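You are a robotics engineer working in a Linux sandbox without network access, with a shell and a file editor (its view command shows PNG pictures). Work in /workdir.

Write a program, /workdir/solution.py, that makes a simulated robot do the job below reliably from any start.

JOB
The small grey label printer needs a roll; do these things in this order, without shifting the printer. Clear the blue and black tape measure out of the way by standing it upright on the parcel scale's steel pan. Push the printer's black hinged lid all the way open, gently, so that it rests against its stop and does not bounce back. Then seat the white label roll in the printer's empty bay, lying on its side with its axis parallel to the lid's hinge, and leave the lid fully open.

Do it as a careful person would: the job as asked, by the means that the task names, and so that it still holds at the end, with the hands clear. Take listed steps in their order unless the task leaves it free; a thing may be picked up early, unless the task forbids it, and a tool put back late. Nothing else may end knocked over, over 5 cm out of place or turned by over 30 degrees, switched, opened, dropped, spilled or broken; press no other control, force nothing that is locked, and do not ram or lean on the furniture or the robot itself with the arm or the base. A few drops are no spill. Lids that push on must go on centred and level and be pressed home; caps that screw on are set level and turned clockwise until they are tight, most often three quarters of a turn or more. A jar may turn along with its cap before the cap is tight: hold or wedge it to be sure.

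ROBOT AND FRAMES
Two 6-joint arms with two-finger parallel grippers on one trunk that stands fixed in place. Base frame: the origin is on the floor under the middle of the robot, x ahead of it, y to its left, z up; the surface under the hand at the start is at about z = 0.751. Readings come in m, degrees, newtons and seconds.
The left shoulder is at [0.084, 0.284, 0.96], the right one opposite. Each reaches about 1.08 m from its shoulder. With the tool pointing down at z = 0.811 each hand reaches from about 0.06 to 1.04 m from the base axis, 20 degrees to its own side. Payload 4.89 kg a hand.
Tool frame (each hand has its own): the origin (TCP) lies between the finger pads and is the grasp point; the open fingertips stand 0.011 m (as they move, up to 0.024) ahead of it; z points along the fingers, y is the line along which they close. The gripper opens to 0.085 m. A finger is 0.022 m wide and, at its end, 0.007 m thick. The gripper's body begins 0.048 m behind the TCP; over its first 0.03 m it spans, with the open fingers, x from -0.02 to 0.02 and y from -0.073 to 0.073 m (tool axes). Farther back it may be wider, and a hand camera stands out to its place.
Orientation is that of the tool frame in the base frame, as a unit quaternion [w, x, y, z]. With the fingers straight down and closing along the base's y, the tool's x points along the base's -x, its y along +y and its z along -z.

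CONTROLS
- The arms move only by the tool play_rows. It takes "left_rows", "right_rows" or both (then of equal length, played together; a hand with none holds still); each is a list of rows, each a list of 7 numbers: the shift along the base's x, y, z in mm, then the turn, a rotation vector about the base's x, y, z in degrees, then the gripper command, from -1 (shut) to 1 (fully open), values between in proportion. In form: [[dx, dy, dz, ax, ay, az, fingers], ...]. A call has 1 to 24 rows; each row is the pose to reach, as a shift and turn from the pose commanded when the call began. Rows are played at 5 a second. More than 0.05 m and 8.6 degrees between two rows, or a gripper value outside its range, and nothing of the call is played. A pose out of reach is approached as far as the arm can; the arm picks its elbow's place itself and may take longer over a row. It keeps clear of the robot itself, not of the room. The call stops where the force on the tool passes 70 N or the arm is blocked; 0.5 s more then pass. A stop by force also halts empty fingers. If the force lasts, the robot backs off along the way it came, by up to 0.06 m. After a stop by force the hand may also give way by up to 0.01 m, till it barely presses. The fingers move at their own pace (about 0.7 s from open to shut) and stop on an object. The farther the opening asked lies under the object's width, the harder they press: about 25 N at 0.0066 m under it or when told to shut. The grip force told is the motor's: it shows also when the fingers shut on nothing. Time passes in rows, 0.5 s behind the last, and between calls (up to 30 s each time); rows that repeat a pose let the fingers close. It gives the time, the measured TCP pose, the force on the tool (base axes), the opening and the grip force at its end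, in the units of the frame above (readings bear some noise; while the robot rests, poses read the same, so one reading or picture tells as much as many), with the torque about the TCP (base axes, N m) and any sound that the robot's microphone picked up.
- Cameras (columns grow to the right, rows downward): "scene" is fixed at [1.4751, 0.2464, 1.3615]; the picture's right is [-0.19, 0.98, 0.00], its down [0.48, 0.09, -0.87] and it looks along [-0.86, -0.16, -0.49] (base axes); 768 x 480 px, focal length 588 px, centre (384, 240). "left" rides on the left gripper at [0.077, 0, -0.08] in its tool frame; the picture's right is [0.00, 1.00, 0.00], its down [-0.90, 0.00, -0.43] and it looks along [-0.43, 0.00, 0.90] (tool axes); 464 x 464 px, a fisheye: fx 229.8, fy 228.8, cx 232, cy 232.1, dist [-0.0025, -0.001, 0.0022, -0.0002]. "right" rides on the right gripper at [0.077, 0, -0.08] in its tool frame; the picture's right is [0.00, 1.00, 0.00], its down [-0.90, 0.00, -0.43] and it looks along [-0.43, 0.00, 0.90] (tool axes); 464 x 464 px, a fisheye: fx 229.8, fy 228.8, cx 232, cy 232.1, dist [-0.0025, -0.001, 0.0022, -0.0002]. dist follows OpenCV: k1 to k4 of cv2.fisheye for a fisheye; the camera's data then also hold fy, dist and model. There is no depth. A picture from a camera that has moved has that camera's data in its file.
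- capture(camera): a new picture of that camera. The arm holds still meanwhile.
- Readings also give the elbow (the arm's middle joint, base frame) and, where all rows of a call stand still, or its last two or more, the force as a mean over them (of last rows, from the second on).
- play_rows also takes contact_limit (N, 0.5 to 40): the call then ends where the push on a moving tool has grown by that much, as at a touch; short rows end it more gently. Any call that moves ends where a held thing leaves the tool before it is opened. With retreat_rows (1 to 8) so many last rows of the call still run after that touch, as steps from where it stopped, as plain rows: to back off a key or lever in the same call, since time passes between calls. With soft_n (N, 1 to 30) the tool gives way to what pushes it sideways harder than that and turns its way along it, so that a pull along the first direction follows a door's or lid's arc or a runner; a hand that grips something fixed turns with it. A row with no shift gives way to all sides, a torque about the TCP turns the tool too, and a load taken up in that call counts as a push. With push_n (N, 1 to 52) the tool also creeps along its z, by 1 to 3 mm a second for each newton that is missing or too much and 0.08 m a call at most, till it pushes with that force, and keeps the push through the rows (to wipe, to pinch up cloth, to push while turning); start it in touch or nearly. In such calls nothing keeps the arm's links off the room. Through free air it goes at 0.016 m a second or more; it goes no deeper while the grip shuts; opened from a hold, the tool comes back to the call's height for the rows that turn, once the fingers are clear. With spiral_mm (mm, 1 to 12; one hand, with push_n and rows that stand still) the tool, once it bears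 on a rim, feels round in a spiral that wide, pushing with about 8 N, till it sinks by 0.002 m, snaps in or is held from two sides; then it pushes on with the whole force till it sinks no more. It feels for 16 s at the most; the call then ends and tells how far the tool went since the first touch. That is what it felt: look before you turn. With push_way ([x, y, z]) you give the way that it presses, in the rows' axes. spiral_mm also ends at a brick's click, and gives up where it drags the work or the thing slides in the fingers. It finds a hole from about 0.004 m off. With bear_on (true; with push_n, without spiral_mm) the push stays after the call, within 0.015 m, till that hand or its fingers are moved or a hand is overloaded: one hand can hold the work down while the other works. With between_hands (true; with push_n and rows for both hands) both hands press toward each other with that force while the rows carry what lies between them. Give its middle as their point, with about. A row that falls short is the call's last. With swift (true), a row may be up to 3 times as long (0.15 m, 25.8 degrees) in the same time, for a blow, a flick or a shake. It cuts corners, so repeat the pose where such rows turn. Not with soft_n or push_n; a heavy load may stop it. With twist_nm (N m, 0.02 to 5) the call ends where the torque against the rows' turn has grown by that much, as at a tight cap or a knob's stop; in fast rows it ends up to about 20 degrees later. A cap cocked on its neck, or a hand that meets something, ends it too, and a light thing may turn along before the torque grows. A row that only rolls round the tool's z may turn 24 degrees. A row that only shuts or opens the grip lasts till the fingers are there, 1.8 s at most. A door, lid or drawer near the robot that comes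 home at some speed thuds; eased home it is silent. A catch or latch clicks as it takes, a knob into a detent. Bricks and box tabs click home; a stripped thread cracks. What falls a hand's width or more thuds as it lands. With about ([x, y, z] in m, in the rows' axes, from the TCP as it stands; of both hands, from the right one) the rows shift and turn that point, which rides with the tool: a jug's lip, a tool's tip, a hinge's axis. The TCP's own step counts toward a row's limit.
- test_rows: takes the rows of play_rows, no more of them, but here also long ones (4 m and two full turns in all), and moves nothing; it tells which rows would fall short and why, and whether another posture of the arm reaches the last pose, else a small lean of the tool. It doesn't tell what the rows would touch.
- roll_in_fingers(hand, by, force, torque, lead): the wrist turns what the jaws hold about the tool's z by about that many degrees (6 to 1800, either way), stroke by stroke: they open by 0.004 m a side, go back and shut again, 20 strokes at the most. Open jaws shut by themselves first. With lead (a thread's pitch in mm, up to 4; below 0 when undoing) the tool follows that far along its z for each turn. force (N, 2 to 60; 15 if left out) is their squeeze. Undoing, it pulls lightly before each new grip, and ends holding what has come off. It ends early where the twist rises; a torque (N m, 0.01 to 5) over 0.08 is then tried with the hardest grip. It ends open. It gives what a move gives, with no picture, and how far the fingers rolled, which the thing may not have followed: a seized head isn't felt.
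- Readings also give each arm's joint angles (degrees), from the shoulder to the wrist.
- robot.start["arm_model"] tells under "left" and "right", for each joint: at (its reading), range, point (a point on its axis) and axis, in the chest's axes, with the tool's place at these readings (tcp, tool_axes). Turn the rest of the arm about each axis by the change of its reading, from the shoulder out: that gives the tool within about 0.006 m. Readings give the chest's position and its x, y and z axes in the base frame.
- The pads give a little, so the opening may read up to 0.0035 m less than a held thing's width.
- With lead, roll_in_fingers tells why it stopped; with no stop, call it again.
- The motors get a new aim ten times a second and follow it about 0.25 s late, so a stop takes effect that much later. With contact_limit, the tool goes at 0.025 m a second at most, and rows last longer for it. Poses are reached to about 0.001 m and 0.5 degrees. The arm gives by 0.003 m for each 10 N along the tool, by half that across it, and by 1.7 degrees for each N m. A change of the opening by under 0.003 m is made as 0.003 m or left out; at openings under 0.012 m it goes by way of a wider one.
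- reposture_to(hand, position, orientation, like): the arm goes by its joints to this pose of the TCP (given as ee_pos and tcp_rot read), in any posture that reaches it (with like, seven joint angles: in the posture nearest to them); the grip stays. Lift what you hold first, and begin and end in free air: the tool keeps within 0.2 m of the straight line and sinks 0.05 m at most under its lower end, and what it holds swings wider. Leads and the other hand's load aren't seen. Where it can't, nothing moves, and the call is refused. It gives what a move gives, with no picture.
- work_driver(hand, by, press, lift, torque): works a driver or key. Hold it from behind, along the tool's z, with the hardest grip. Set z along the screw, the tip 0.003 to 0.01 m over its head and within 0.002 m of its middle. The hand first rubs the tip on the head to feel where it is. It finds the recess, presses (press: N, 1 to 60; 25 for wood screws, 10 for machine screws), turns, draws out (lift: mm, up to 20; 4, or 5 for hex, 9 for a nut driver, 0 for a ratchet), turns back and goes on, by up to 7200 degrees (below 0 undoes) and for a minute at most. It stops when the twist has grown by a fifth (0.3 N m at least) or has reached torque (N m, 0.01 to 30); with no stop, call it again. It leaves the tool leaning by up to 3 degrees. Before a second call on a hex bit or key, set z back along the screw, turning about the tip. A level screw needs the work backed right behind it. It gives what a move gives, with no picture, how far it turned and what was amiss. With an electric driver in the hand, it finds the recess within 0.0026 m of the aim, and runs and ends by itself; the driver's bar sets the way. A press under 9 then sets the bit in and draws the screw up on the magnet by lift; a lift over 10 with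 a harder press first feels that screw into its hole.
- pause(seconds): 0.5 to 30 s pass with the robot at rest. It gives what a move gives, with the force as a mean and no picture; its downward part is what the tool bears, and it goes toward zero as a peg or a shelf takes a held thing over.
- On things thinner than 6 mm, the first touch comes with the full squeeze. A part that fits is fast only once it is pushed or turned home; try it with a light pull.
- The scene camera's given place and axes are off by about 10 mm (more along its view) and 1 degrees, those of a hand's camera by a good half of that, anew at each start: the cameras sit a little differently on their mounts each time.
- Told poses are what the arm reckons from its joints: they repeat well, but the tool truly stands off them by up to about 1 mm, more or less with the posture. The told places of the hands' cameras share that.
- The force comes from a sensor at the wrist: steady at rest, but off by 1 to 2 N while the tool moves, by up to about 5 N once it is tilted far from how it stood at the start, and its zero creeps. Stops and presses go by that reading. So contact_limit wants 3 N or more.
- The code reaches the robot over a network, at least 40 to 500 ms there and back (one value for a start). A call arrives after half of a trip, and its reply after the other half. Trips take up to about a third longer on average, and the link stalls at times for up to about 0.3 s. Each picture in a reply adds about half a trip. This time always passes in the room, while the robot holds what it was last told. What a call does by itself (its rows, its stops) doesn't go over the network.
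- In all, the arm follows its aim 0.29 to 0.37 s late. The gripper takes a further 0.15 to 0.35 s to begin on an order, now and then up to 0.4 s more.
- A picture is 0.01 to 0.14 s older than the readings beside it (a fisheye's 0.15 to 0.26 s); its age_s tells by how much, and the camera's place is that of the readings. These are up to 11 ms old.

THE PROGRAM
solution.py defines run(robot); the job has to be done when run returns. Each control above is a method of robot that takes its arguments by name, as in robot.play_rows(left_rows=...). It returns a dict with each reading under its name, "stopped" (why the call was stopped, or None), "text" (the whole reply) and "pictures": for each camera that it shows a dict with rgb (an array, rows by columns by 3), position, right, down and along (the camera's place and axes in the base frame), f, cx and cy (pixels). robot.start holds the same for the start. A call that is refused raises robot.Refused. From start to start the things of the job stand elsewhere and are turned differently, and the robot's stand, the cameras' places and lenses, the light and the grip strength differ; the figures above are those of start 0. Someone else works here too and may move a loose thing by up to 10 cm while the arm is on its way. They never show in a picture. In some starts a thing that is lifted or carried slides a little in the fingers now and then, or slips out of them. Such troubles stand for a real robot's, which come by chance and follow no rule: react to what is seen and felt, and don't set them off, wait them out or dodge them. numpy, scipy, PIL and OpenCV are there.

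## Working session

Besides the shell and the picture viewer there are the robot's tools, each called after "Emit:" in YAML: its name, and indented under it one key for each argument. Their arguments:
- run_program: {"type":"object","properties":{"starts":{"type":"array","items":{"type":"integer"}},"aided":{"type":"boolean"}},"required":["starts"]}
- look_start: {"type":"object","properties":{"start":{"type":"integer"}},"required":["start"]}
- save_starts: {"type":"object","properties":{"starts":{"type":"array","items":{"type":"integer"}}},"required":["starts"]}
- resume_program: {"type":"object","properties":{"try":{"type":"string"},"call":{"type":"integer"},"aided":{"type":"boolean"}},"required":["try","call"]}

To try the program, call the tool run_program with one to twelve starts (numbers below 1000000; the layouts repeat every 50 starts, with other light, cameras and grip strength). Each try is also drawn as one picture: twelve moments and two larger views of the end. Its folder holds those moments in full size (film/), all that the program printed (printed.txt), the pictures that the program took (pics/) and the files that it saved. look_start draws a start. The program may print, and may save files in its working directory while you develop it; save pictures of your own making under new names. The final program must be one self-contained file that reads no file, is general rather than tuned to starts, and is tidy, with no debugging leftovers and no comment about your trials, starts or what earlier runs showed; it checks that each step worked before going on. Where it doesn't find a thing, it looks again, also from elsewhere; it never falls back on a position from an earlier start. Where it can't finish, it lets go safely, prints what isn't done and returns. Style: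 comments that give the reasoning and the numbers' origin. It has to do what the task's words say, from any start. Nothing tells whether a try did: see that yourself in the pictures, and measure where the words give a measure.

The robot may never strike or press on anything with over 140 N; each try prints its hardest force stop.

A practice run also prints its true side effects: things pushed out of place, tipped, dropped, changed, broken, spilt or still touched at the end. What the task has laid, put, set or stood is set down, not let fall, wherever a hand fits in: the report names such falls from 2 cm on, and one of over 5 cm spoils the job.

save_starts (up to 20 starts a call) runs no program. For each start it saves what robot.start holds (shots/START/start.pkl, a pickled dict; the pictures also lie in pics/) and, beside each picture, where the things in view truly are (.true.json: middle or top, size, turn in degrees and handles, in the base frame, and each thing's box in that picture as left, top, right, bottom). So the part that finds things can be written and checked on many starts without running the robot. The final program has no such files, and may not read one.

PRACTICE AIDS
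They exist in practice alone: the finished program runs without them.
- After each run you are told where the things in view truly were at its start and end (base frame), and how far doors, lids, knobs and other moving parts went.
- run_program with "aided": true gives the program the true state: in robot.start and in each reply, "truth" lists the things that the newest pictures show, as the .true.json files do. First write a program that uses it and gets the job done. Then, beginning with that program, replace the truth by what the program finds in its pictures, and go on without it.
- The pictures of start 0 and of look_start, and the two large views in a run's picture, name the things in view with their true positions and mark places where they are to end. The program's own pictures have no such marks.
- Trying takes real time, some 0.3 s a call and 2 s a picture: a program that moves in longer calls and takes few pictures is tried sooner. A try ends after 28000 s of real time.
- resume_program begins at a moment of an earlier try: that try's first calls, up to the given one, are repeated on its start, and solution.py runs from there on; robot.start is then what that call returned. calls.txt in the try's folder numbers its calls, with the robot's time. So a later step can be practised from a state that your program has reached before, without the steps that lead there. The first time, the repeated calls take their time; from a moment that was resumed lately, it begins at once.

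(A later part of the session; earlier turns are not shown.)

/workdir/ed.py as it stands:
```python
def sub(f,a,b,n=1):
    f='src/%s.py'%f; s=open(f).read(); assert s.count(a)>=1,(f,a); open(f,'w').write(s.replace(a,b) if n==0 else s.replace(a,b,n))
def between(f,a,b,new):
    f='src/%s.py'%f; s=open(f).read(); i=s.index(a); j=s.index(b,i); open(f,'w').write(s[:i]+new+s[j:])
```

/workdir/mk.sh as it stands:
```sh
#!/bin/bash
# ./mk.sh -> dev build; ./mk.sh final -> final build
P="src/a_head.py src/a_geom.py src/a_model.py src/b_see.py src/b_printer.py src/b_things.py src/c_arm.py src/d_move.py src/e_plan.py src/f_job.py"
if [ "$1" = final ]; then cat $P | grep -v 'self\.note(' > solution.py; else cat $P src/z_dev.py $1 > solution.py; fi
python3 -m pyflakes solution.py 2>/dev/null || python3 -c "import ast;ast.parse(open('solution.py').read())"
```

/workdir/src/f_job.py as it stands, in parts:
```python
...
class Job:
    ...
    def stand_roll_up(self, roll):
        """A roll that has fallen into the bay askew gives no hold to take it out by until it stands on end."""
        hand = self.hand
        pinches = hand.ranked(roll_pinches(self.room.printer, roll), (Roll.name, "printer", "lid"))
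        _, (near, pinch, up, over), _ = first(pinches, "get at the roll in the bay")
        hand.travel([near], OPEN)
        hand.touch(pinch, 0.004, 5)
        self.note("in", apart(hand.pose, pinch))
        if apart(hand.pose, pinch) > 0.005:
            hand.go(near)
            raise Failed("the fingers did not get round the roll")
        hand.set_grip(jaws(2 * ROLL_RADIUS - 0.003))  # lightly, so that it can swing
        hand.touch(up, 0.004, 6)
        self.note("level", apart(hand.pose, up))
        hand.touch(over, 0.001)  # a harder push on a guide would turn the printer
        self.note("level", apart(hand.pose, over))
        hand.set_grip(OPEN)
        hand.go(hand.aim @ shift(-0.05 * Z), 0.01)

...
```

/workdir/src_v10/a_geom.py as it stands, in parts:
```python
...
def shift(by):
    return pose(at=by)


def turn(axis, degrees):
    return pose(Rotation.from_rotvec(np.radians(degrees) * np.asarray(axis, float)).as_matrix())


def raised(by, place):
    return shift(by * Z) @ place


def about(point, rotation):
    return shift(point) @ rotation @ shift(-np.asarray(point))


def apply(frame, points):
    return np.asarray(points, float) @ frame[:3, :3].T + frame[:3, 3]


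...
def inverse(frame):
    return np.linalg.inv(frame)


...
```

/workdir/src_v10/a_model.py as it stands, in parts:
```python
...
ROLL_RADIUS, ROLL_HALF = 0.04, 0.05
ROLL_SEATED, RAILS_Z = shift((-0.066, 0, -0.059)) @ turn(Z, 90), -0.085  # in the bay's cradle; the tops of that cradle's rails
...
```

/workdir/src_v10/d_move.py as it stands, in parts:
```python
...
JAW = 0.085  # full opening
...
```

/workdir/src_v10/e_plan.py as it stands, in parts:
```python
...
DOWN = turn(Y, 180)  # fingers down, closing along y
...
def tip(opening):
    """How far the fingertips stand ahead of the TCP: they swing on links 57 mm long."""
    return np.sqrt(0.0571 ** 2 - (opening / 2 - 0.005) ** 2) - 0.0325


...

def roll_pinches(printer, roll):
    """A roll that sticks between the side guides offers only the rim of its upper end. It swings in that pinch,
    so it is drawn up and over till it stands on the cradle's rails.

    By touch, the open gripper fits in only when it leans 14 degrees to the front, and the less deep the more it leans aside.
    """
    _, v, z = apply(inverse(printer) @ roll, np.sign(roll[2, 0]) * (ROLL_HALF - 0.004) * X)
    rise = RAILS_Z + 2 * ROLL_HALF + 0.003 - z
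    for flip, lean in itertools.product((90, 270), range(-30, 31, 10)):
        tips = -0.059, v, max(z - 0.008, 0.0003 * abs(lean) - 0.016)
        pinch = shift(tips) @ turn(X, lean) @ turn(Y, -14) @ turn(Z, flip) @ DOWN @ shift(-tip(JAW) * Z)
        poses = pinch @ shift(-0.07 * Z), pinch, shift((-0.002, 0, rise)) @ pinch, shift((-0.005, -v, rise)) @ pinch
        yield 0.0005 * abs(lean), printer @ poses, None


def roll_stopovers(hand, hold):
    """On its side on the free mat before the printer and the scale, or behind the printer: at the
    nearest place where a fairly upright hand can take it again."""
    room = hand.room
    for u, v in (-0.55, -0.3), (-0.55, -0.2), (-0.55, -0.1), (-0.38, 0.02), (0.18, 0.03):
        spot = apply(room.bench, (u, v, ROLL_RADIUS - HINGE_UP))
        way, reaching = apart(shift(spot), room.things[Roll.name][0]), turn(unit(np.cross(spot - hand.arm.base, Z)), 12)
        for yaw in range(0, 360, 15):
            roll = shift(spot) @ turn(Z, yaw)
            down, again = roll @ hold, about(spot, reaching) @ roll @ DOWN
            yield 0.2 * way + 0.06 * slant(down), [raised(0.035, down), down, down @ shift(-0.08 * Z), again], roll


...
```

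```bash
cd /workdir && cat src/d_move.py; cat src/x14.py; cat rec.py; cat ed.py
```

```text
# ---------------------------------------------------------------- moving

OPEN, SHUT = 1.0, -1.0
JAW = 0.085  # full opening
SAG = 0.025  # a load that meets something has slid by about the height at which it was carried over it


class Failed(Exception):
    """Something did not work this time."""


class Stuck(Exception):
    """The job cannot be finished."""


def first(choices, what):
    for choice in choices:
        return choice
    raise Failed("the arm has no room or reach to " + what)


def jaws(width):
    """Gripper command for that opening."""
    return float(np.clip(2 * width / JAW - 1, SHUT, OPEN))


class Hand:
    """One arm with its gripper. The room tells what it has to keep clear of."""

    def __init__(self, robot, side, room):
        self.robot, self.side, self.room = robot, side, room
        self.arm = Arm(robot.start, side)
        self.other = None
        self.grip = OPEN
        self.load = None  # what it carries: middle (tool frame), radius, width between the fingers
        self.read(robot.start)
        self.aim = self.pose  # the commanded pose, from which rows count

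    def read(self, reply):
        rot = Rotation.from_quat(np.roll(reply[self.side + "_tcp_rot"], -1)).as_matrix()
        self.pose = pose(rot, reply[self.side + "_ee_pos"])
        self.force = np.array(reply[self.side + "_force"])
        self.gap = reply[self.side + "_finger_gap"]

    def holds(self):
        return self.load is not None and abs(self.gap - self.load[2]) < 0.006

    def play(self, poses, grip=None, **options):
        """Goes through these poses; returns why it was stopped, or None."""
        self.grip = self.grip if grip is None else grip
        for begin in range(0, len(poses), 24):
            part = poses[begin:begin + 24]
            rows = [[*(1000 * (p[:3, 3] - self.aim[:3, 3])), *turn_between(self.aim, p), self.grip] for p in part]
            reply = self.robot.play_rows(**{self.side + "_rows": np.round(rows, 3).tolist()}, **options)
            self.read(reply)
            # A row out of reach is cut short without a stop being told, so compare for oneself.
            stopped = reply["stopped"] or ("it fell short" if apart(self.pose, part[-1]) > 0.015 else None)
            self.aim = self.pose if stopped else part[-1]
            if "blocked" in (stopped or ""):  # a link has met something, so the next plan has to leave more room
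                self.arm.padding += 0.004
            if self.load and not self.holds():
                raise Failed("the load has slipped out of the fingers")
            if stopped:
                return stopped
        return None

    def set_grip(self, grip):
        self.load = None
        self.play([self.aim] * 4, grip)

    def feel(self):
        """The force at rest, which is much steadier than that read in motion."""
        self.read(self.robot.pause(seconds=0.5))
        return self.force

    def go(self, goal, step=0.02, **options):
        """Straight to the goal, so far a row."""
        return self.play(line(self.aim, goal, step), **options)

    def touch(self, goal, step, limit=3):
        """Straight toward the goal until something is in the way; tells whether something was.

        The force reading wavers in motion, so a touch counts only when a second try gets no farther.
        """
        for attempt in range(8):
            before = self.pose
            stopped = self.go(goal, min(step, 0.001) if attempt else step, contact_limit=limit + 0.5 * (attempt > 0))
            if not stopped or "blocked" in stopped or (attempt and apart(self.pose, before) < 0.0015):
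                break
        return bool(stopped)

    def room_left(self, poses, touching=(), slack=0):
        """For each pose, the least distance to anything in the room; below 0 also when out of reach.

        The gripper may come near the things named in touching; the hand is taken to be thinner by slack.
        """
        poses = np.asarray(poses).reshape(-1, 4, 4)
        _, spare, centres, radii = self.arm.solve(poses)
        radii[:len(HAND_BALLS)] -= slack
        left = (spare - 4) * 0.002  # a degree of joint travel counts like 2 mm of room
        for name, frame, box in self.room.obstacles():
            skip = len(GRIPPER_BALLS) if name in touching else 0
            left = np.minimum(left, (box_gap(centres[:, skip:], frame, box) - radii[skip:]).min(1))
        if self.load:
            left = np.minimum(left, self.room.clearance(placed(poses, self.load[0][None])[:, 0]) - self.load[1])
        _, _, others, other_radii = self.other.arm.solve(self.other.pose)
        between = np.linalg.norm(centres[:, ::2, None] - others[0, ::2], axis=-1) - radii[::2, None] - other_radii[::2]
        return np.minimum(left, between.min((1, 2)) - 0.03)

    def ranked(self, options, touching=(), least=0.002, start=None, slack=0):
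        """The options that leave that much room, the best first, each as its cost, poses and note."""
        options = list(options)
        if not options:
            return []
        dislikes, poses, notes = zip(*options)
        poses = np.array(poses)
        room = self.room_left(poses, touching, slack).reshape(poses.shape[:2]).min(1)
        rolls = self.arm.solve(poses)[0][:, 5].reshape(poses.shape[:2])
        rolling = abs(np.diff(rolls, prepend=self.arm.solve(self.aim if start is None else start)[0][0, 5])).sum(1)
        cost = np.array(dislikes) + 0.05 * np.exp((least - room) / 0.01) + 2e-5 * rolling
        return [(cost[k], poses[k], notes[k]) for k in np.argsort(cost) if room[k] >= least and abs(rolls[k]).max() < 165]

    def route(self, start, goal):
        """A clear way, or None. Two via poses are bent away from what is in the way."""
        needed = min(0.02, *(self.room_left([start, goal]) - 0.004))
        rolls = self.arm.solve([start, goal])[0][:, 5] * self.arm.sense
        ends = [np.r_[place[:3, 3], place[:3, 2], roll] for place, roll in zip((start, goal), rolls)]
        vias = np.linspace(*ends, 5)[1::2]
        spread = np.array([0.08, 0.08, 0.08, 0.2, 0.2, 0.0, 25.0])  # of a via's place, direction and roll

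        def rate(trial):
            stops = [start, *self.arm.rolled(trial[:, :3], unit(trial[:, 3:6]), trial[:, 6]), goal]
            way = [p for a, b in zip(stops, stops[1:]) for p in self.arm.sweep(a, b)]
            left = self.room_left(way)
            return 0.04 * len(way) + 10 * np.maximum(0.04 - left, 0).sum() + 100 * max(needed - left.min(), 0), way, left.min()

        best = rate(vias)
        dice = np.random.default_rng(0)
        for attempt in range(600):
            if best[2] > 0.035 or (attempt > 120 and best[2] >= needed):
                break
            trial = vias + dice.normal(size=vias.shape) * spread * dice.uniform(0.2, 1.2) * (dice.random(vias.shape) < 0.5)
            rated = rate(trial)
            if rated[0] < best[0]:
                vias, best = trial, rated
        return best[1] if best[2] >= needed else None

    def travel(self, goals, grip=None):
        """To the first of the goals that there is a way to. It leads through free air, so nothing should stop it."""
        way = first(filter(None, (self.route(self.aim, goal) for goal in goals)), "get there")
        stopped = self.play([*way, way[-1], way[-1]], grip)
        if stopped:
            raise Failed("the %s arm did not get through: %s" % (self.side, stopped))
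        self.aim = self.pose  # at rest in free air the two agree; this clears what earlier stops left unknown

    def low_way(self, goal):
        """A way for the load: if there is room, straight and just clear of things, so that it has not far to fall."""
        way = np.array([self.aim, *self.arm.sweep(self.aim, goal, 0.03)])
        middles = placed(way, self.load[0][None])
        heights = self.room.bench[2, 3] + np.arange(-0.05, 0.3, 0.004)
        clear = self.room.clearance(middles * (1, 1, 0) + heights[:, None] * Z) > self.load[1] + 0.01
        span = np.linalg.norm(middles[..., :2] - middles[:, 0, :2], axis=-1)
        way[:, 2, 3] += (heights[clear.argmax(1)] - span).max(1) - middles[:, 0, 2]  # slopes of 45 degrees at most
        stops = [self.aim, *way, goal]
        if self.room_left(way).min() > min(0.008, self.room_left([way[0], goal]).min() - 0.002) > -0.004:
            return [p for a, b in zip(stops, stops[1:]) for p in line(a, b, 0.045)]
        return line(self.aim, way[0]) + first(filter(None, [self.route(way[0], goal)]), "carry its load")

    def carry(self, goal):
        """Takes the load to the goal, or over it. A load that has slid down in the fingers is felt
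        when it meets something, before it is dragged, and is carried higher from there on."""
        for _ in range(4):
            if not self.play([*self.low_way(goal), goal, goal], contact_limit=5):
                self.aim = self.pose
                return
            self.other.robot.job.note("SAG")  # self.note(
            self.go(raised(SAG, self.aim), 0.01)
            goal = raised(SAG, goal)
            self.load[0][:] -= SAG * self.aim[2, :3]
        raise Failed("the load keeps meeting something")

_lower=Job.lower_into_bay
def lower(self,seat,above):
    if not hasattr(self,'misplaced'):
        self.misplaced=True; sg=1 if int(abs(self.robot.start['left_ee_pos'][0])*1e4)%2==0 else -1
        seat=shift(self.room.printer[:3,1]*0.016*sg)@seat; say('#0 0s MISPLACE',sg)
        seat=raised(0.004,seat)
    _lower(self,seat,above)
Job.lower_into_bay=lower
TRIES=8
import sys,glob,re
for f in sorted(glob.glob('runs/%s*/notes.txt'%sys.argv[1])):
    t=open(f).read(); out=[f.split('/')[1][9:]]
    for l in t[t.find('MISPLACE')-6:].split('\n'):
        w=l.split()
        if len(w)<3: continue
        if l.startswith('   #'): out.append(l.strip()[:70])
        elif w[2]=='MISPLACE': out.append('side'+w[3])
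        elif w[2] in('in','level','down','seat'): out.append('%s%.0f'%(w[2],1000*float(w[-1])))
        elif w[2]=='grip': out.append(w[0]+'grip')
        elif w[2]=='bay': out.append('| %sbay%s/%s'%(w[0],w[-2],w[-1]))
        elif w[2]=='TROUBLE': out.append('!'+' '.join(w[3:8]))
        elif w[2] in('end','SAG'): out.append(' '.join(w[1:5]))
    print(*out)
def sub(f,a,b,n=1):
    f='src/%s.py'%f; s=open(f).read(); assert s.count(a)>=1,(f,a); open(f,'w').write(s.replace(a,b) if n==0 else s.replace(a,b,n))
def between(f,a,b,new):
    f='src/%s.py'%f; s=open(f).read(); i=s.index(a); j=s.index(b,i); open(f,'w').write(s[:i]+new+s[j:])
```

```bash
cd /workdir && python3 rec.py 054; python3 rec.py 053; ls runs/054_start57 runs/054_start57/pics | head -60; grep -n -A60 MISPLACE runs/054_start57/notes.txt | cut -c1-220 | head -50
```

```text
52 side1 seat22 seat32 seat10 seat20 seat51 seat40 seat-0 | #155bay14/1 477s end lid 99.9
57 side-1 seat-0 | #113bay36/0 in1 level1 level0 | #130bay38/0 in1 level0 level1 | #148bay39/0 in2 level0 level1 | #165bay39/0 in1 level1 level1 | #183bay40/0 in2 level0 level1 | #201bay40/0 in2 level1 level0 | #220bay39/0 in1 level1 level1 648s end lid 100.0
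60 side1 seat-0 | #114bay37/0 in1 level1 level1 | #131bay90/0 #137grip 435s SAG lid 100.0 down55 #162grip down3 #184grip seat1 | #200bay66/1 655s end lid 100.0
64 side1 seat0 | #122bay137/0 in0 level0 level0 | #139bay83/0 #145grip 438s SAG lid 100.0 448s SAG lid 100.0 down42 #169grip seat0 | #184bay118/1 591s end lid 100.0
68 side-1 seat-0 | #126bay132/0 in1 #132 ['stopped in row 6 (left hand): the held thing left the tool'] level0 level1 | #144bay90/0 #150grip down0 #171grip seat1 | #187bay115/1 555s end lid 100.0
84 side1 seat1 | #111bay37/0 in1 level1 level1 | #128bay90/0 !the arm has no room | #137bay90/0 #143grip 464s SAG lid 100.0 down58 !the roll has moved lid #179grip down3 #199grip seat1 | #215bay81/1 719s end lid 100.0
50 side-1 seat1 | #124bay139/0 in1 level1 level1 | #140bay90/0 #147grip down1 #170grip seat0 | #186bay47/1 613s end lid 100.0
51 side-1 seat0 | #120bay37/0 in1 level0 level0 | #137bay90/0 #143grip down0 #165grip seat0 | #180bay120/1 587s end lid 100.0
52 side1 seat0 | #123bay40/0 in1 level1 level25 | #141bay42/0 in1 level1 level24 | #159bay42/0 in1 level0 level0 | #176bay94/0 #182grip #184 ['stopped in row 1 (left hand): the held thing left the tool'] !the load has slipped out | #193bay95/0 #199grip 553s SAG lid 100.0 down28 #221grip seat1 | #236bay82/1 705s end lid 100.0
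57 side-1 seat-0 | #111bay36/0 in1 level1 #118 ['stopped in row 7 (left hand): the held thing left the tool'] level29 | #129bay99/0 #136grip 412s SAG lid 100.0 428s SAG lid 100.0 down61 #161grip 494s SAG lid 100.0 down5 #184grip seat0 | #199bay123/1 650s end lid 100.0
60 side1 seat-1 | #114bay36/0 in0 level0 level1 | #130bay90/0 #136grip 428s SAG lid 100.0 down58 !the roll has moved lid !the roll has moved lid !the roll has moved lid !the roll has moved lid !the roll has moved lid 649s end lid 100.0
63 side-1 seat2 | #112bay40/0 in1 level0 level1 | #128bay90/0 #135grip #137 ['stopped in row 1 (right hand): the held thing left the tool'] !the load has slipped out | #146bay90/0 #153grip down1 #175grip seat-0 | #190bay6/1 640s end lid 100.0
64 side1 seat0 | #110bay35/0 in1 level1 level21 | #128bay39/0 in1 level1 level1 | #145bay94/0 #151grip !the fingers did not get | #160bay100/0 #166grip down24 #188grip seat1 | #204bay58/1 683s end lid 100.0
81 side1 #105 ['stopped in row 4 (left hand): the held thing left the tool'] !the load has slipped out | #114bay57/0 in11 !the fingers did not get | #129bay65/0 in1 level0 level1 | #145bay102/0 #151grip #152 ['stopped in row 4 (left hand): the held thing left the tool'] !the load has slipped out | #161bay102/0 #167grip 477s SAG lid 99.8 480s SAG lid 99.9 down60 #192grip down4 #212grip seat-0 | #227bay133/1 694s end lid 100.0
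runs/054_start57:
calls.pkl
calls.txt
film
film.png
log.pkl
notes.txt
pics
printed.txt
solution.py

runs/054_start57/pics:
000_left.json
000_left.png
000_right.json
000_right.png
000_scene.json
000_scene.png
004_left.json
004_left.png
008_left.json
008_left.png
014_left.json
014_left.png
016_left.json
016_left.png
020_left.json
020_left.png
023_left.json
023_left.png
025_left.json
025_left.png
029_left.json
029_left.png
032_left.json
032_left.png
035_left.json
035_left.png
049_left.json
049_left.png
052_left.json
052_left.png
056_left.json
056_left.png
058_left.json
058_left.png
061_left.json
061_left.png
109_left.json
109_left.png
111_left.json
111_left.png
114_left.json
114_left.png
116_left.json
116_left.png
119_left.json
119_left.png
134_left.json
134_left.png
32:#0 0s MISPLACE -1
33-#103 308s seat lid 100.0 [0. 1. 0.] [0. 0. 0.] F [ 0.5  0.3 -2.9] gap 0.0796 -0.0
34-#108 0s check err at rib [-0.5 -0.8 -0.4] 0.05 lid 100.0 59 101.5
35-#111 0s check err at rib [-0.5 -0.8 -0.4] 0.05 lid 100.0 56 103.0
36-#113 0s check err at rib [-0.5 -0.8 -0.4] 0.05 lid 100.0 58 101.0
37-#113 0s bay roll at [-0.062 -0.001 -0.028] up [-1.  0.  1.] merit [1.77 1.75 1.04] err [ 0.9 -1.8  3.7] -0.2 tilt 36 0
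38-#115 0s check err at rib [-0.5 -0.8 -0.4] 0.05 lid 100.0 60 102.0
39-#117 342s in lid 100.0 [0. 1. 0.] [0. 0. 0.] F [ 3.9 -1.1  1.8] gap 0.084 0.0007
40-#119 345s level lid 100.0 [0. 1. 0.] [0. 0. 0.] F [2.  0.4 0.1] gap 0.0773 0.0007
41-#121 354s level lid 100.0 [0. 1. 0.] [0. 0. 0.] F [2.4 0.3 0. ] gap 0.0773 0.0003
42-#125 0s check err at rib [-0.5 -0.8 -0.4] 0.05 lid 100.0 55 103.0
43-#128 0s check err at rib [-0.6  0.2 -0.4] 0.33 lid 100.0 59 102.5
44-#130 0s check err at rib [-0.6  0.2 -0.4] 0.33 lid 100.0 56 103.5
45-#130 0s bay roll at [-0.064 -0.002 -0.029] up [ 1. -0. -1.] merit [1.78 0.96 1.27] err [ 0.8 -1.8  3. ] -0.4 tilt 38 0
46-#132 0s check err at rib [-0.6  0.2 -0.4] 0.33 lid 100.0 53 100.5
47-#135 388s in lid 100.0 [0. 1. 0.] [0. 0. 0.] F [ 3.  -1.   2.5] gap 0.0853 0.0014
48-#137 392s level lid 100.0 [0. 1. 0.] [0. 0. 0.] F [ 2.1 -0.1 -0.8] gap 0.0773 0.0004
49-#139 401s level lid 100.0 [0. 1. 0.] [0. 0. 0.] F [ 2.4  0.2 -0.3] gap 0.0773 0.0008
50-#143 0s check err at rib [-0.6  0.2 -0.4] 0.33 lid 100.0 56 103.0
51-#146 0s check err at rib [-0.6  0.2 -0.4] 0.33 lid 100.0 59 102.0
52-#148 0s check err at rib [-0.6  0.2 -0.4] 0.33 lid 100.0 55 103.5
53-#148 0s bay roll at [-0.065 -0.003 -0.029] up [ 1. -0. -1.] merit [1.88 0.9  1.31] err [ 0.5 -1.5  2.8] -0.4 tilt 39 0
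54-#150 0s check err at rib [-0.6  0.2 -0.4] 0.33 lid 100.0 52 101.0
55-#152 433s in lid 100.0 [0. 1. 0.] [0. 0. 0.] F [ 1.5 -1.3  1.7] gap 0.0853 0.0016
56-#154 437s level lid 100.0 [0. 1. 0.] [0. 0. 0.] F [ 2.3  0.4 -0.8] gap 0.0773 0.0002
57-#156 446s level lid 100.0 [0. 1. 0.] [0. 0. 0.] F [ 2.5 -0.6 -0.3] gap 0.0773 0.0007
58-#160 0s check err at rib [-0.6  0.2 -0.4] 0.33 lid 100.0 55 103.0
59-#163 0s check err at rib [-0.6  0.2 -0.4] 0.33 lid 100.0 59 102.0
60-#165 0s check err at rib [-0.6  0.2 -0.4] 0.33 lid 100.0 53 103.0
61-#165 0s bay roll at [-0.064 -0.003 -0.03 ] up [ 1. -0. -1.] merit [1.83 0.96 1.28] err [ 0.1 -1.8  1.4] -0.0 tilt 39 0
62-#167 0s check err at rib [-0.6  0.2 -0.4] 0.33 lid 100.0 53 101.0
63-#170 480s in lid 100.0 [0. 1. 0.] [0. 0. 0.] F [ 2.5 -0.1  2. ] gap 0.0853 0.0006
64-#172 484s level lid 100.0 [0. 1. 0.] [0. 0. 0.] F [ 2.6 -0.3 -1. ] gap 0.0773 0.0006
65-#174 493s level lid 100.0 [0. 1. 0.] [0. 0. 0.] F [ 2.7 -0.9 -0.4] gap 0.0773 0.0006
66-#178 0s check err at rib [-0.6  0.2 -0.4] 0.33 lid 100.0 58 103.0
67-#181 0s check err at rib [-0.6  0.2 -0.4] 0.33 lid 100.0 59 102.0
68-#183 0s check err at rib [-0.6  0.2 -0.4] 0.33 lid 100.0 44 103.5
69-#183 0s bay roll at [-0.065 -0.003 -0.03 ] up [-1.  0.  1.] merit [1.87 0.91 1.21] err [ 0.8 -0.5  2.4] 0.2 tilt 40 0
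70-#185 0s check err at rib [-0.6  0.2 -0.4] 0.33 lid 100.0 53 101.0
71-#188 528s in lid 100.0 [0. 1. 0.] [0. 0. 0.] F [ 2.4 -0.9  3.9] gap 0.0853 0.002
72-#190 532s level lid 100.0 [0. 1. 0.] [0. 0. 0.] F [ 2.3 -0.1 -0.8] gap 0.0773 0.0004
73-#192 542s level lid 100.0 [0. 1. 0.] [0. 0. 0.] F [ 2.7 -0.5  0. ] gap 0.0773 0.0009
74-#196 0s check err at rib [-0.6  0.2 -0.4] 0.33 lid 100.0 57 103.0
75-#199 0s check err at rib [-0.6  0.2 -0.4] 0.33 lid 100.0 59 102.5
76-#201 0s check err at rib [-0.6  0.2 -0.4] 0.33 lid 100.0 49 103.0
77-#201 0s bay roll at [-0.066 -0.003 -0.03 ] up [ 1. -0. -1.] merit [1.81 0.93 1.18] err [ 0.9 -1.4  2.7] -0.1 tilt 40 0
78-#203 0s check err at rib [-0.6  0.2 -0.4] 0.33 lid 100.0 53 100.5
79-#207 577s in lid 100.0 [0. 1. 0.] [0. 0. 0.] F [ 4.9 -1.4  2.4] gap 0.0853 0.0018
80-#209 580s level lid 100.0 [0. 1. 0.] [0. 0. 0.] F [ 2.5  0.4 -0.8] gap 0.0773 0.0006
81-#211 590s level lid 100.0 [0. 1. 0.] [0. 0. 0.] F [ 2.8 -0.4 -0.6] gap 0.0773 0.0005
```

```bash
cd /workdir && cat src/z_dev.py; sed -n 100,207p src/b_things.py
```

```text
import pickle
np.set_printoptions(precision=4,suppress=True,linewidth=200)
LM={'bench lamp switch':(-0.4355,0.238),'print button':(-0.175,0.045),'printer switch':(-0.175,-0.045)}
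def true_frame(T,far=True):
    a=[(0,0)]; b=[T['printer lid']['pivot'][:2]]
    for k,v in LM.items():
        if k in T and (far or 'print' in k): a.append(v); b.append(T[k]['centre'][:2])
    a=np.array(a);b=np.array(b); A=(a-a.mean(0))@[1,1j];B=(b-b.mean(0))@[1,1j]
    y=np.angle((B*A.conj()).sum()); F=np.eye(4); F[:2,:2]=[[np.cos(y),-np.sin(y)],[np.sin(y),np.cos(y)]]
    F[:2,3]=b.mean(0)-F[:2,:2]@a.mean(0); F[2,3]=T['printer lid']['pivot'][2]
    return F
def say(*a): print(*a,file=open('notes.txt','a'))
class Spy:
    def __init__(s,robot):
        s.r=robot; s.start=robot.start; s.Refused=robot.Refused; s.T={}; s.log=[]; s.calls=[]; s.F=None; s.n=0; s.see(robot.start)
    def see(s,r):
        for t in r.get('truth') or []: s.T[t['name']]=t
        if s.F is None and 'printer lid' in s.T and 'print button' in s.T: s.F=true_frame(s.T); s.p0=np.array(s.T['printer lid']['pivot']); s.c0=np.array(s.T['print button']['centre'])
    def __getattr__(s,name):
        def call(**k):
            r=getattr(s.r,name)(**k); s.n+=1; s.see(r)
            s.calls.append((s.n,name,k,{a:b for a,b in r.items() if a!='pictures'}))
            if name=='capture':
                j=s.job; q=j.quirks[k['camera']]; s.log.append(dict(n=s.n,camera=k['camera'],truth=dict(s.T),printer=j.room.printer,bench=j.room.bench,pan=j.room.pan,mount=q.mount.copy(),white=q.white,hand=j.hand.pose,F=s.F,things=dict(j.room.things)))
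            else:
                x=[l for l in r['text'].split('\n') if l and not l.startswith(('left','right','chest','time','truth'))]
                if (x or r['stopped']) and not ('contact_limit' in k and 'heard' not in r['text'] and 'as was asked' in str(r['stopped'])): say('   #%d'%s.n,str(x).replace('; the commanded pose is now the measured one','')[:250])
            return r
        return call
def note(self,tag,*more,frame=None,name=None,views=(),thing=None):
    s=self.robot; h=self.hand; F=self.room.printer; out=['#%d %.0fs %s'%(s.n,s.calls[-1][3].get('time_s',0) if s.calls else 0,tag)]
    if name:
        t=s.T.get({'roll':'label roll'}.get(name,name)); m=180 if name=='roll' else 360
        if frame is None: out+=['NONE']
        else:
            out+=[name[:4],'at',apply(inverse(F),frame[:3,3]).round(3),'up',frame[2,:3].round(),'merit',np.round([thing.merit(v,frame) for v in views],2)]
            if t: D=inverse(shift(t.get('top',t.get('centre')))@turn(Z,t['yaw']))@frame; out+=['err',(D[:3,3]*1000).round(1),round((np.degrees(np.arctan2(D[1,0],D[0,0]))+m/2)%m-m/2,1),'tilt',t.get('tilt')]
    elif tag in('first','survey','check'):
        if s.F is not None: D=inverse(true_frame(s.T,False) if tag=='check' else s.F)@F; out+=['err at rib',((apply(D,(-0.11,0,0))-(-0.11,0,0))*1000).round(1),np.degrees(D[1,0]).round(2),'lid',s.T['printer lid']['now']]
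    else:
        if 'printer lid' in s.T and s.F is not None: t=s.T['printer lid']; out+=['lid',t['now'],((t['pivot']-s.p0)*1000).round(0),((s.T['print button']['centre']-s.c0)*1000).round(0)]
        if F is not None: out+=['F',(h.force@F[:3,:3]).round(1),'gap',h.gap]
    say(*out,*[np.round(m,4) for m in more])
Job.note=note
def run(robot):
    spy=Spy(robot); job=spy.job=Job(spy)
    try: job.run()
    finally: pickle.dump(spy.log,open('log.pkl','wb')); pickle.dump(spy.calls,open('calls.pkl','wb'))
            leaning = self.refine(views, max((self.refine(views, leaning @ twin, TWIN) for twin in self.twins), key=rating), FINE)
            found.append((0.85 * rating(leaning), leaning))  # free to move in more ways, it has to fit clearly better
        return max((f for f in found if merit(f[1]) >= 1), key=lambda f: f[0], default=(0, None))[1]


class Tape(Thing):
    """Its frame has x along its length toward the hook, y through its faces and z up from its foot.

    The black case is round above and square below. Each face bears a blue disc of 54 mm, one
    with a black label, one with a steel clip; a blue slider sits on the rim.
    """

    name, radius = "tape measure", 0.047
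    box = (-0.036, 0.036, -0.017, 0.017, -TAPE_FOOT, TAPE_FOOT)
    rests = np.eye(4), turn(X, 90), turn(X, -90), turn(Y, 101), turn(Y, -101)  # on its foot, a face or a flank
    twins = [turn(Y, pitch) @ turn(Z, flip) for pitch in range(0, 360, 30) for flip in (0, 180)]
    case = np.array([(0.034 * np.cos(a) - 0.001, y, 0.0445 * np.sin(a) - 0.012) for y in (-0.015, 0.015) for a in ROUND[:13]]
                    + [(x, y, -0.032) for y in (-0.015, 0.015) for x in (-0.035, 0.033)])

    def __init__(self):
        step, skin = 0.0045, []  # patches: place, normal times area, and whether blue or black
        for x, z, side in itertools.product(*[step * np.arange(-7, 8)] * 2, (-1, 1)):
            label = side < 0 and abs(x) < 0.0195 and abs(z) < 0.0115
            clip = side > 0 and abs(x) < 0.01 and z > -0.02
            if np.hypot(x, z) < 0.032:
                skin.append((x, 0.017 * side, z, *(side * step ** 2 * Y), np.hypot(x, z) < 0.0272 and not (label or clip)))
        for angle, y in itertools.product(range(-176, 180, 8), step * np.arange(-2.5, 3)):
            out, slider = apply(turn(Y, angle), Z), 30 < angle < 57 and abs(y) < 0.008
            skin.append((*((0.035 if slider else 0.032) * out + y * Y), *(step ** 2 * out), slider))
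        for angle, side in itertools.product(range(0, 360, 10), (-1, 1)):  # the discs' bevels show even edge-on
            out = apply(turn(Y, angle), Z)
            skin.append((*(0.026 * out + 0.017 * side * Y), *(step ** 2 * (0.3 * out + 0.6 * side * Y)), True))
        skin = np.array(skin)
        self.points, self.normals, self.blue = skin[:, :3] - 0.0015 * X, skin[:, 3:6], skin[:, 6] > 0

    @classmethod
    def height(cls, frame):
        return 0.0015 - (cls.case @ frame[2, :3]).min()  # the case's outline lies inside its rounded edges

    @staticmethod
    @functools.lru_cache(maxsize=4)
    def colour(view):
        """How surely each pixel is its blue: the measure is about 0.3 there, and under 0.1 on grey and on the cyan mat."""
        red, green, blue = np.moveaxis(view.smooth / view.quirks.white, -1, 0)
        return np.interp((blue - green - 0.3 * abs(green - red)) / (blue + 15), (0.11, 0.22), (0, 1))

    def areas(self, view, frames):
        """Pixels that should be blue and are; that should be blue; and that should be black but are blue."""
        points = placed(frames, self.points)
        sight, pixels = view.eye - points, view.project(points)
        facing = (self.normals @ frames[:, :3, :3].transpose(0, 2, 1) * sight).sum(-1)
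        area = np.maximum(facing, 0) * view.focal[0] ** 2 / np.linalg.norm(sight, axis=-1) ** 3 * view.inside(pixels)
        blue = area * view.sample(pixels, self.colour(view))
        return blue[:, self.blue].sum(1), area[:, self.blue].sum(1), blue[:, ~self.blue].sum(1)

    def darkness(self, view, frames, margin):
        return -outline_contrast(view, view.smooth[..., 1], placed(frames, self.case), margin)

    def rate(self, view, frames, spread):
        right, due, wrong = self.areas(view, frames)
        unit_area = 0.0005 * (view.focal[0] / np.linalg.norm(frames[0, :3, 3] - view.eye)) ** 2
        return (2 * right - 0.7 * due - 0.5 * wrong) / unit_area + 3 * self.darkness(view, frames, spread)

    def merit(self, view, frame):
        right, due, wrong = self.areas(view, frame[None])
        return float(((right - 0.5 * wrong) / (due + 20) + self.darkness(view, frame[None], 0.002))[0]) / 0.5


class Roll(Thing):
    """Its frame has x along its axis."""

    name, radius, axis = "roll", 0.064, X
    box = (-ROLL_HALF, ROLL_HALF, -ROLL_RADIUS, ROLL_RADIUS, -ROLL_RADIUS, ROLL_RADIUS)
    rests = np.eye(4), turn(Y, 90)
    twins = np.eye(4), turn(Y, 90), turn(Z, 90)
    rims = np.array([(x, ROLL_RADIUS * np.cos(a), ROLL_RADIUS * np.sin(a)) for x in (-ROLL_HALF, ROLL_HALF) for a in ROUND])

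    @staticmethod
    def height(frame):
        return ROLL_HALF * abs(frame[2, 0]) + ROLL_RADIUS * np.hypot(*frame[2, 1:3])

    @staticmethod
    @functools.lru_cache(maxsize=4)
    def colour(view):
        return view.smooth.min(-1)

    def rate(self, view, frames, spread):
        return outline_contrast(view, self.colour(view), placed(frames, self.rims), spread)

    def merit(self, view, frame):
        return float(self.rate(view, frame[None], 0.002)[0]) / 0.3

    def in_bay(self, views, printer):
        """Whether it lies level in the cradle, along the hinge; and its frame, if it is in the bay at all."""
        seat = printer @ ROLL_SEATED
        level = self.refine(views, seat, FINE, lambda points: seat[2, 3] - ROLL_RADIUS)
        askew = self.refine(views, raised(0.03, seat), TUMBLED + FINE)
        level_merit, askew_merit = (np.mean([self.merit(view, frame) for view in views]) for frame in (level, askew))
        if level_merit < max(0.65 * askew_merit, 0.5):  # the bay's walls may hide half of a seated roll's outline
            if abs(askew[2, 0]) > 0.95:  # on end, only its bright top shows well, which leaves the free fit leaning
                askew = self.refine(views, shift(askew[:3, 3]) @ self.rests[1], FINE, lambda points: printer[2, 3] + RAILS_Z)
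            # In an empty bay the free fit wanders off onto the printer's white top.
            return False, askew if askew_merit > 0.8 and apart(askew, seat) < 0.045 else None
        # Its crown is about 0.65 times as bright as the printer's top, the empty bay 0.07 times.
        crown = apply(seat, grid(np.linspace(-0.04, 0.04, 9), (-0.02, 0, 0.02), 0.036))
        white = any(np.percentile(view.colour(crown) / top_colour(view, printer), 10) > 0.25 for view in views)
        seated = white and apart(level, seat) < 0.01 and abs(level[:3, 0] @ seat[:3, 0]) > 0.99
        return seated, seat if seated else None
```

```bash
cd /workdir && cat > e_tmp.py <<'EOF'
from ed import *
between('e_plan','def roll_pinches','def roll_stopovers','''def roll_pinches(printer, roll):
    """A roll that sticks between the side guides offers only the rim of its upper end. By that it is drawn up,
    turned and brought over the cradle's rails. It sticks at about 38 degrees and tips onto its end from 51 on.

    By touch, the open gripper fits in only when it leans 14 degrees to the front, and the less deep the more it leans aside.
    """
    _, v, z = apply(inverse(printer) @ roll, np.sign(roll[2, 0]) * (ROLL_HALF - 0.004) * X)
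    rise = RAILS_Z + 2 * ROLL_HALF + 0.003 - z
    for flip, lean, swing in itertools.product((90, 270), range(-30, 31, 10), (30, 20, 0)):
        tips = -0.059, v, max(z - 0.008, 0.0003 * abs(lean) - 0.016)
        pinch = shift(tips) @ turn(X, lean) @ turn(Y, -14) @ turn(Z, flip) @ DOWN @ shift(-tip(JAW) * Z)
        swung = raised(rise, about(tips, turn(X, swing * np.sign(v))) @ pinch)
        poses = pinch @ shift(-0.07 * Z), pinch, shift((-0.002, -v / 3, 0)) @ swung, shift((-0.005, -v, 0)) @ swung
        yield 0.0005 * abs(lean) + 0.001 * (30 - swing), printer @ poses, None


''')
sub('f_job',"# lightly, so that it can swing","# lightly, so that it can swing the rest of the way")
EOF
python3 e_tmp.py && ./mk.sh src/x14.py && awk 'length>140{print FILENAME": "FNR": "length}' src/[a-f]_*.py
```

```text
(no output)
```

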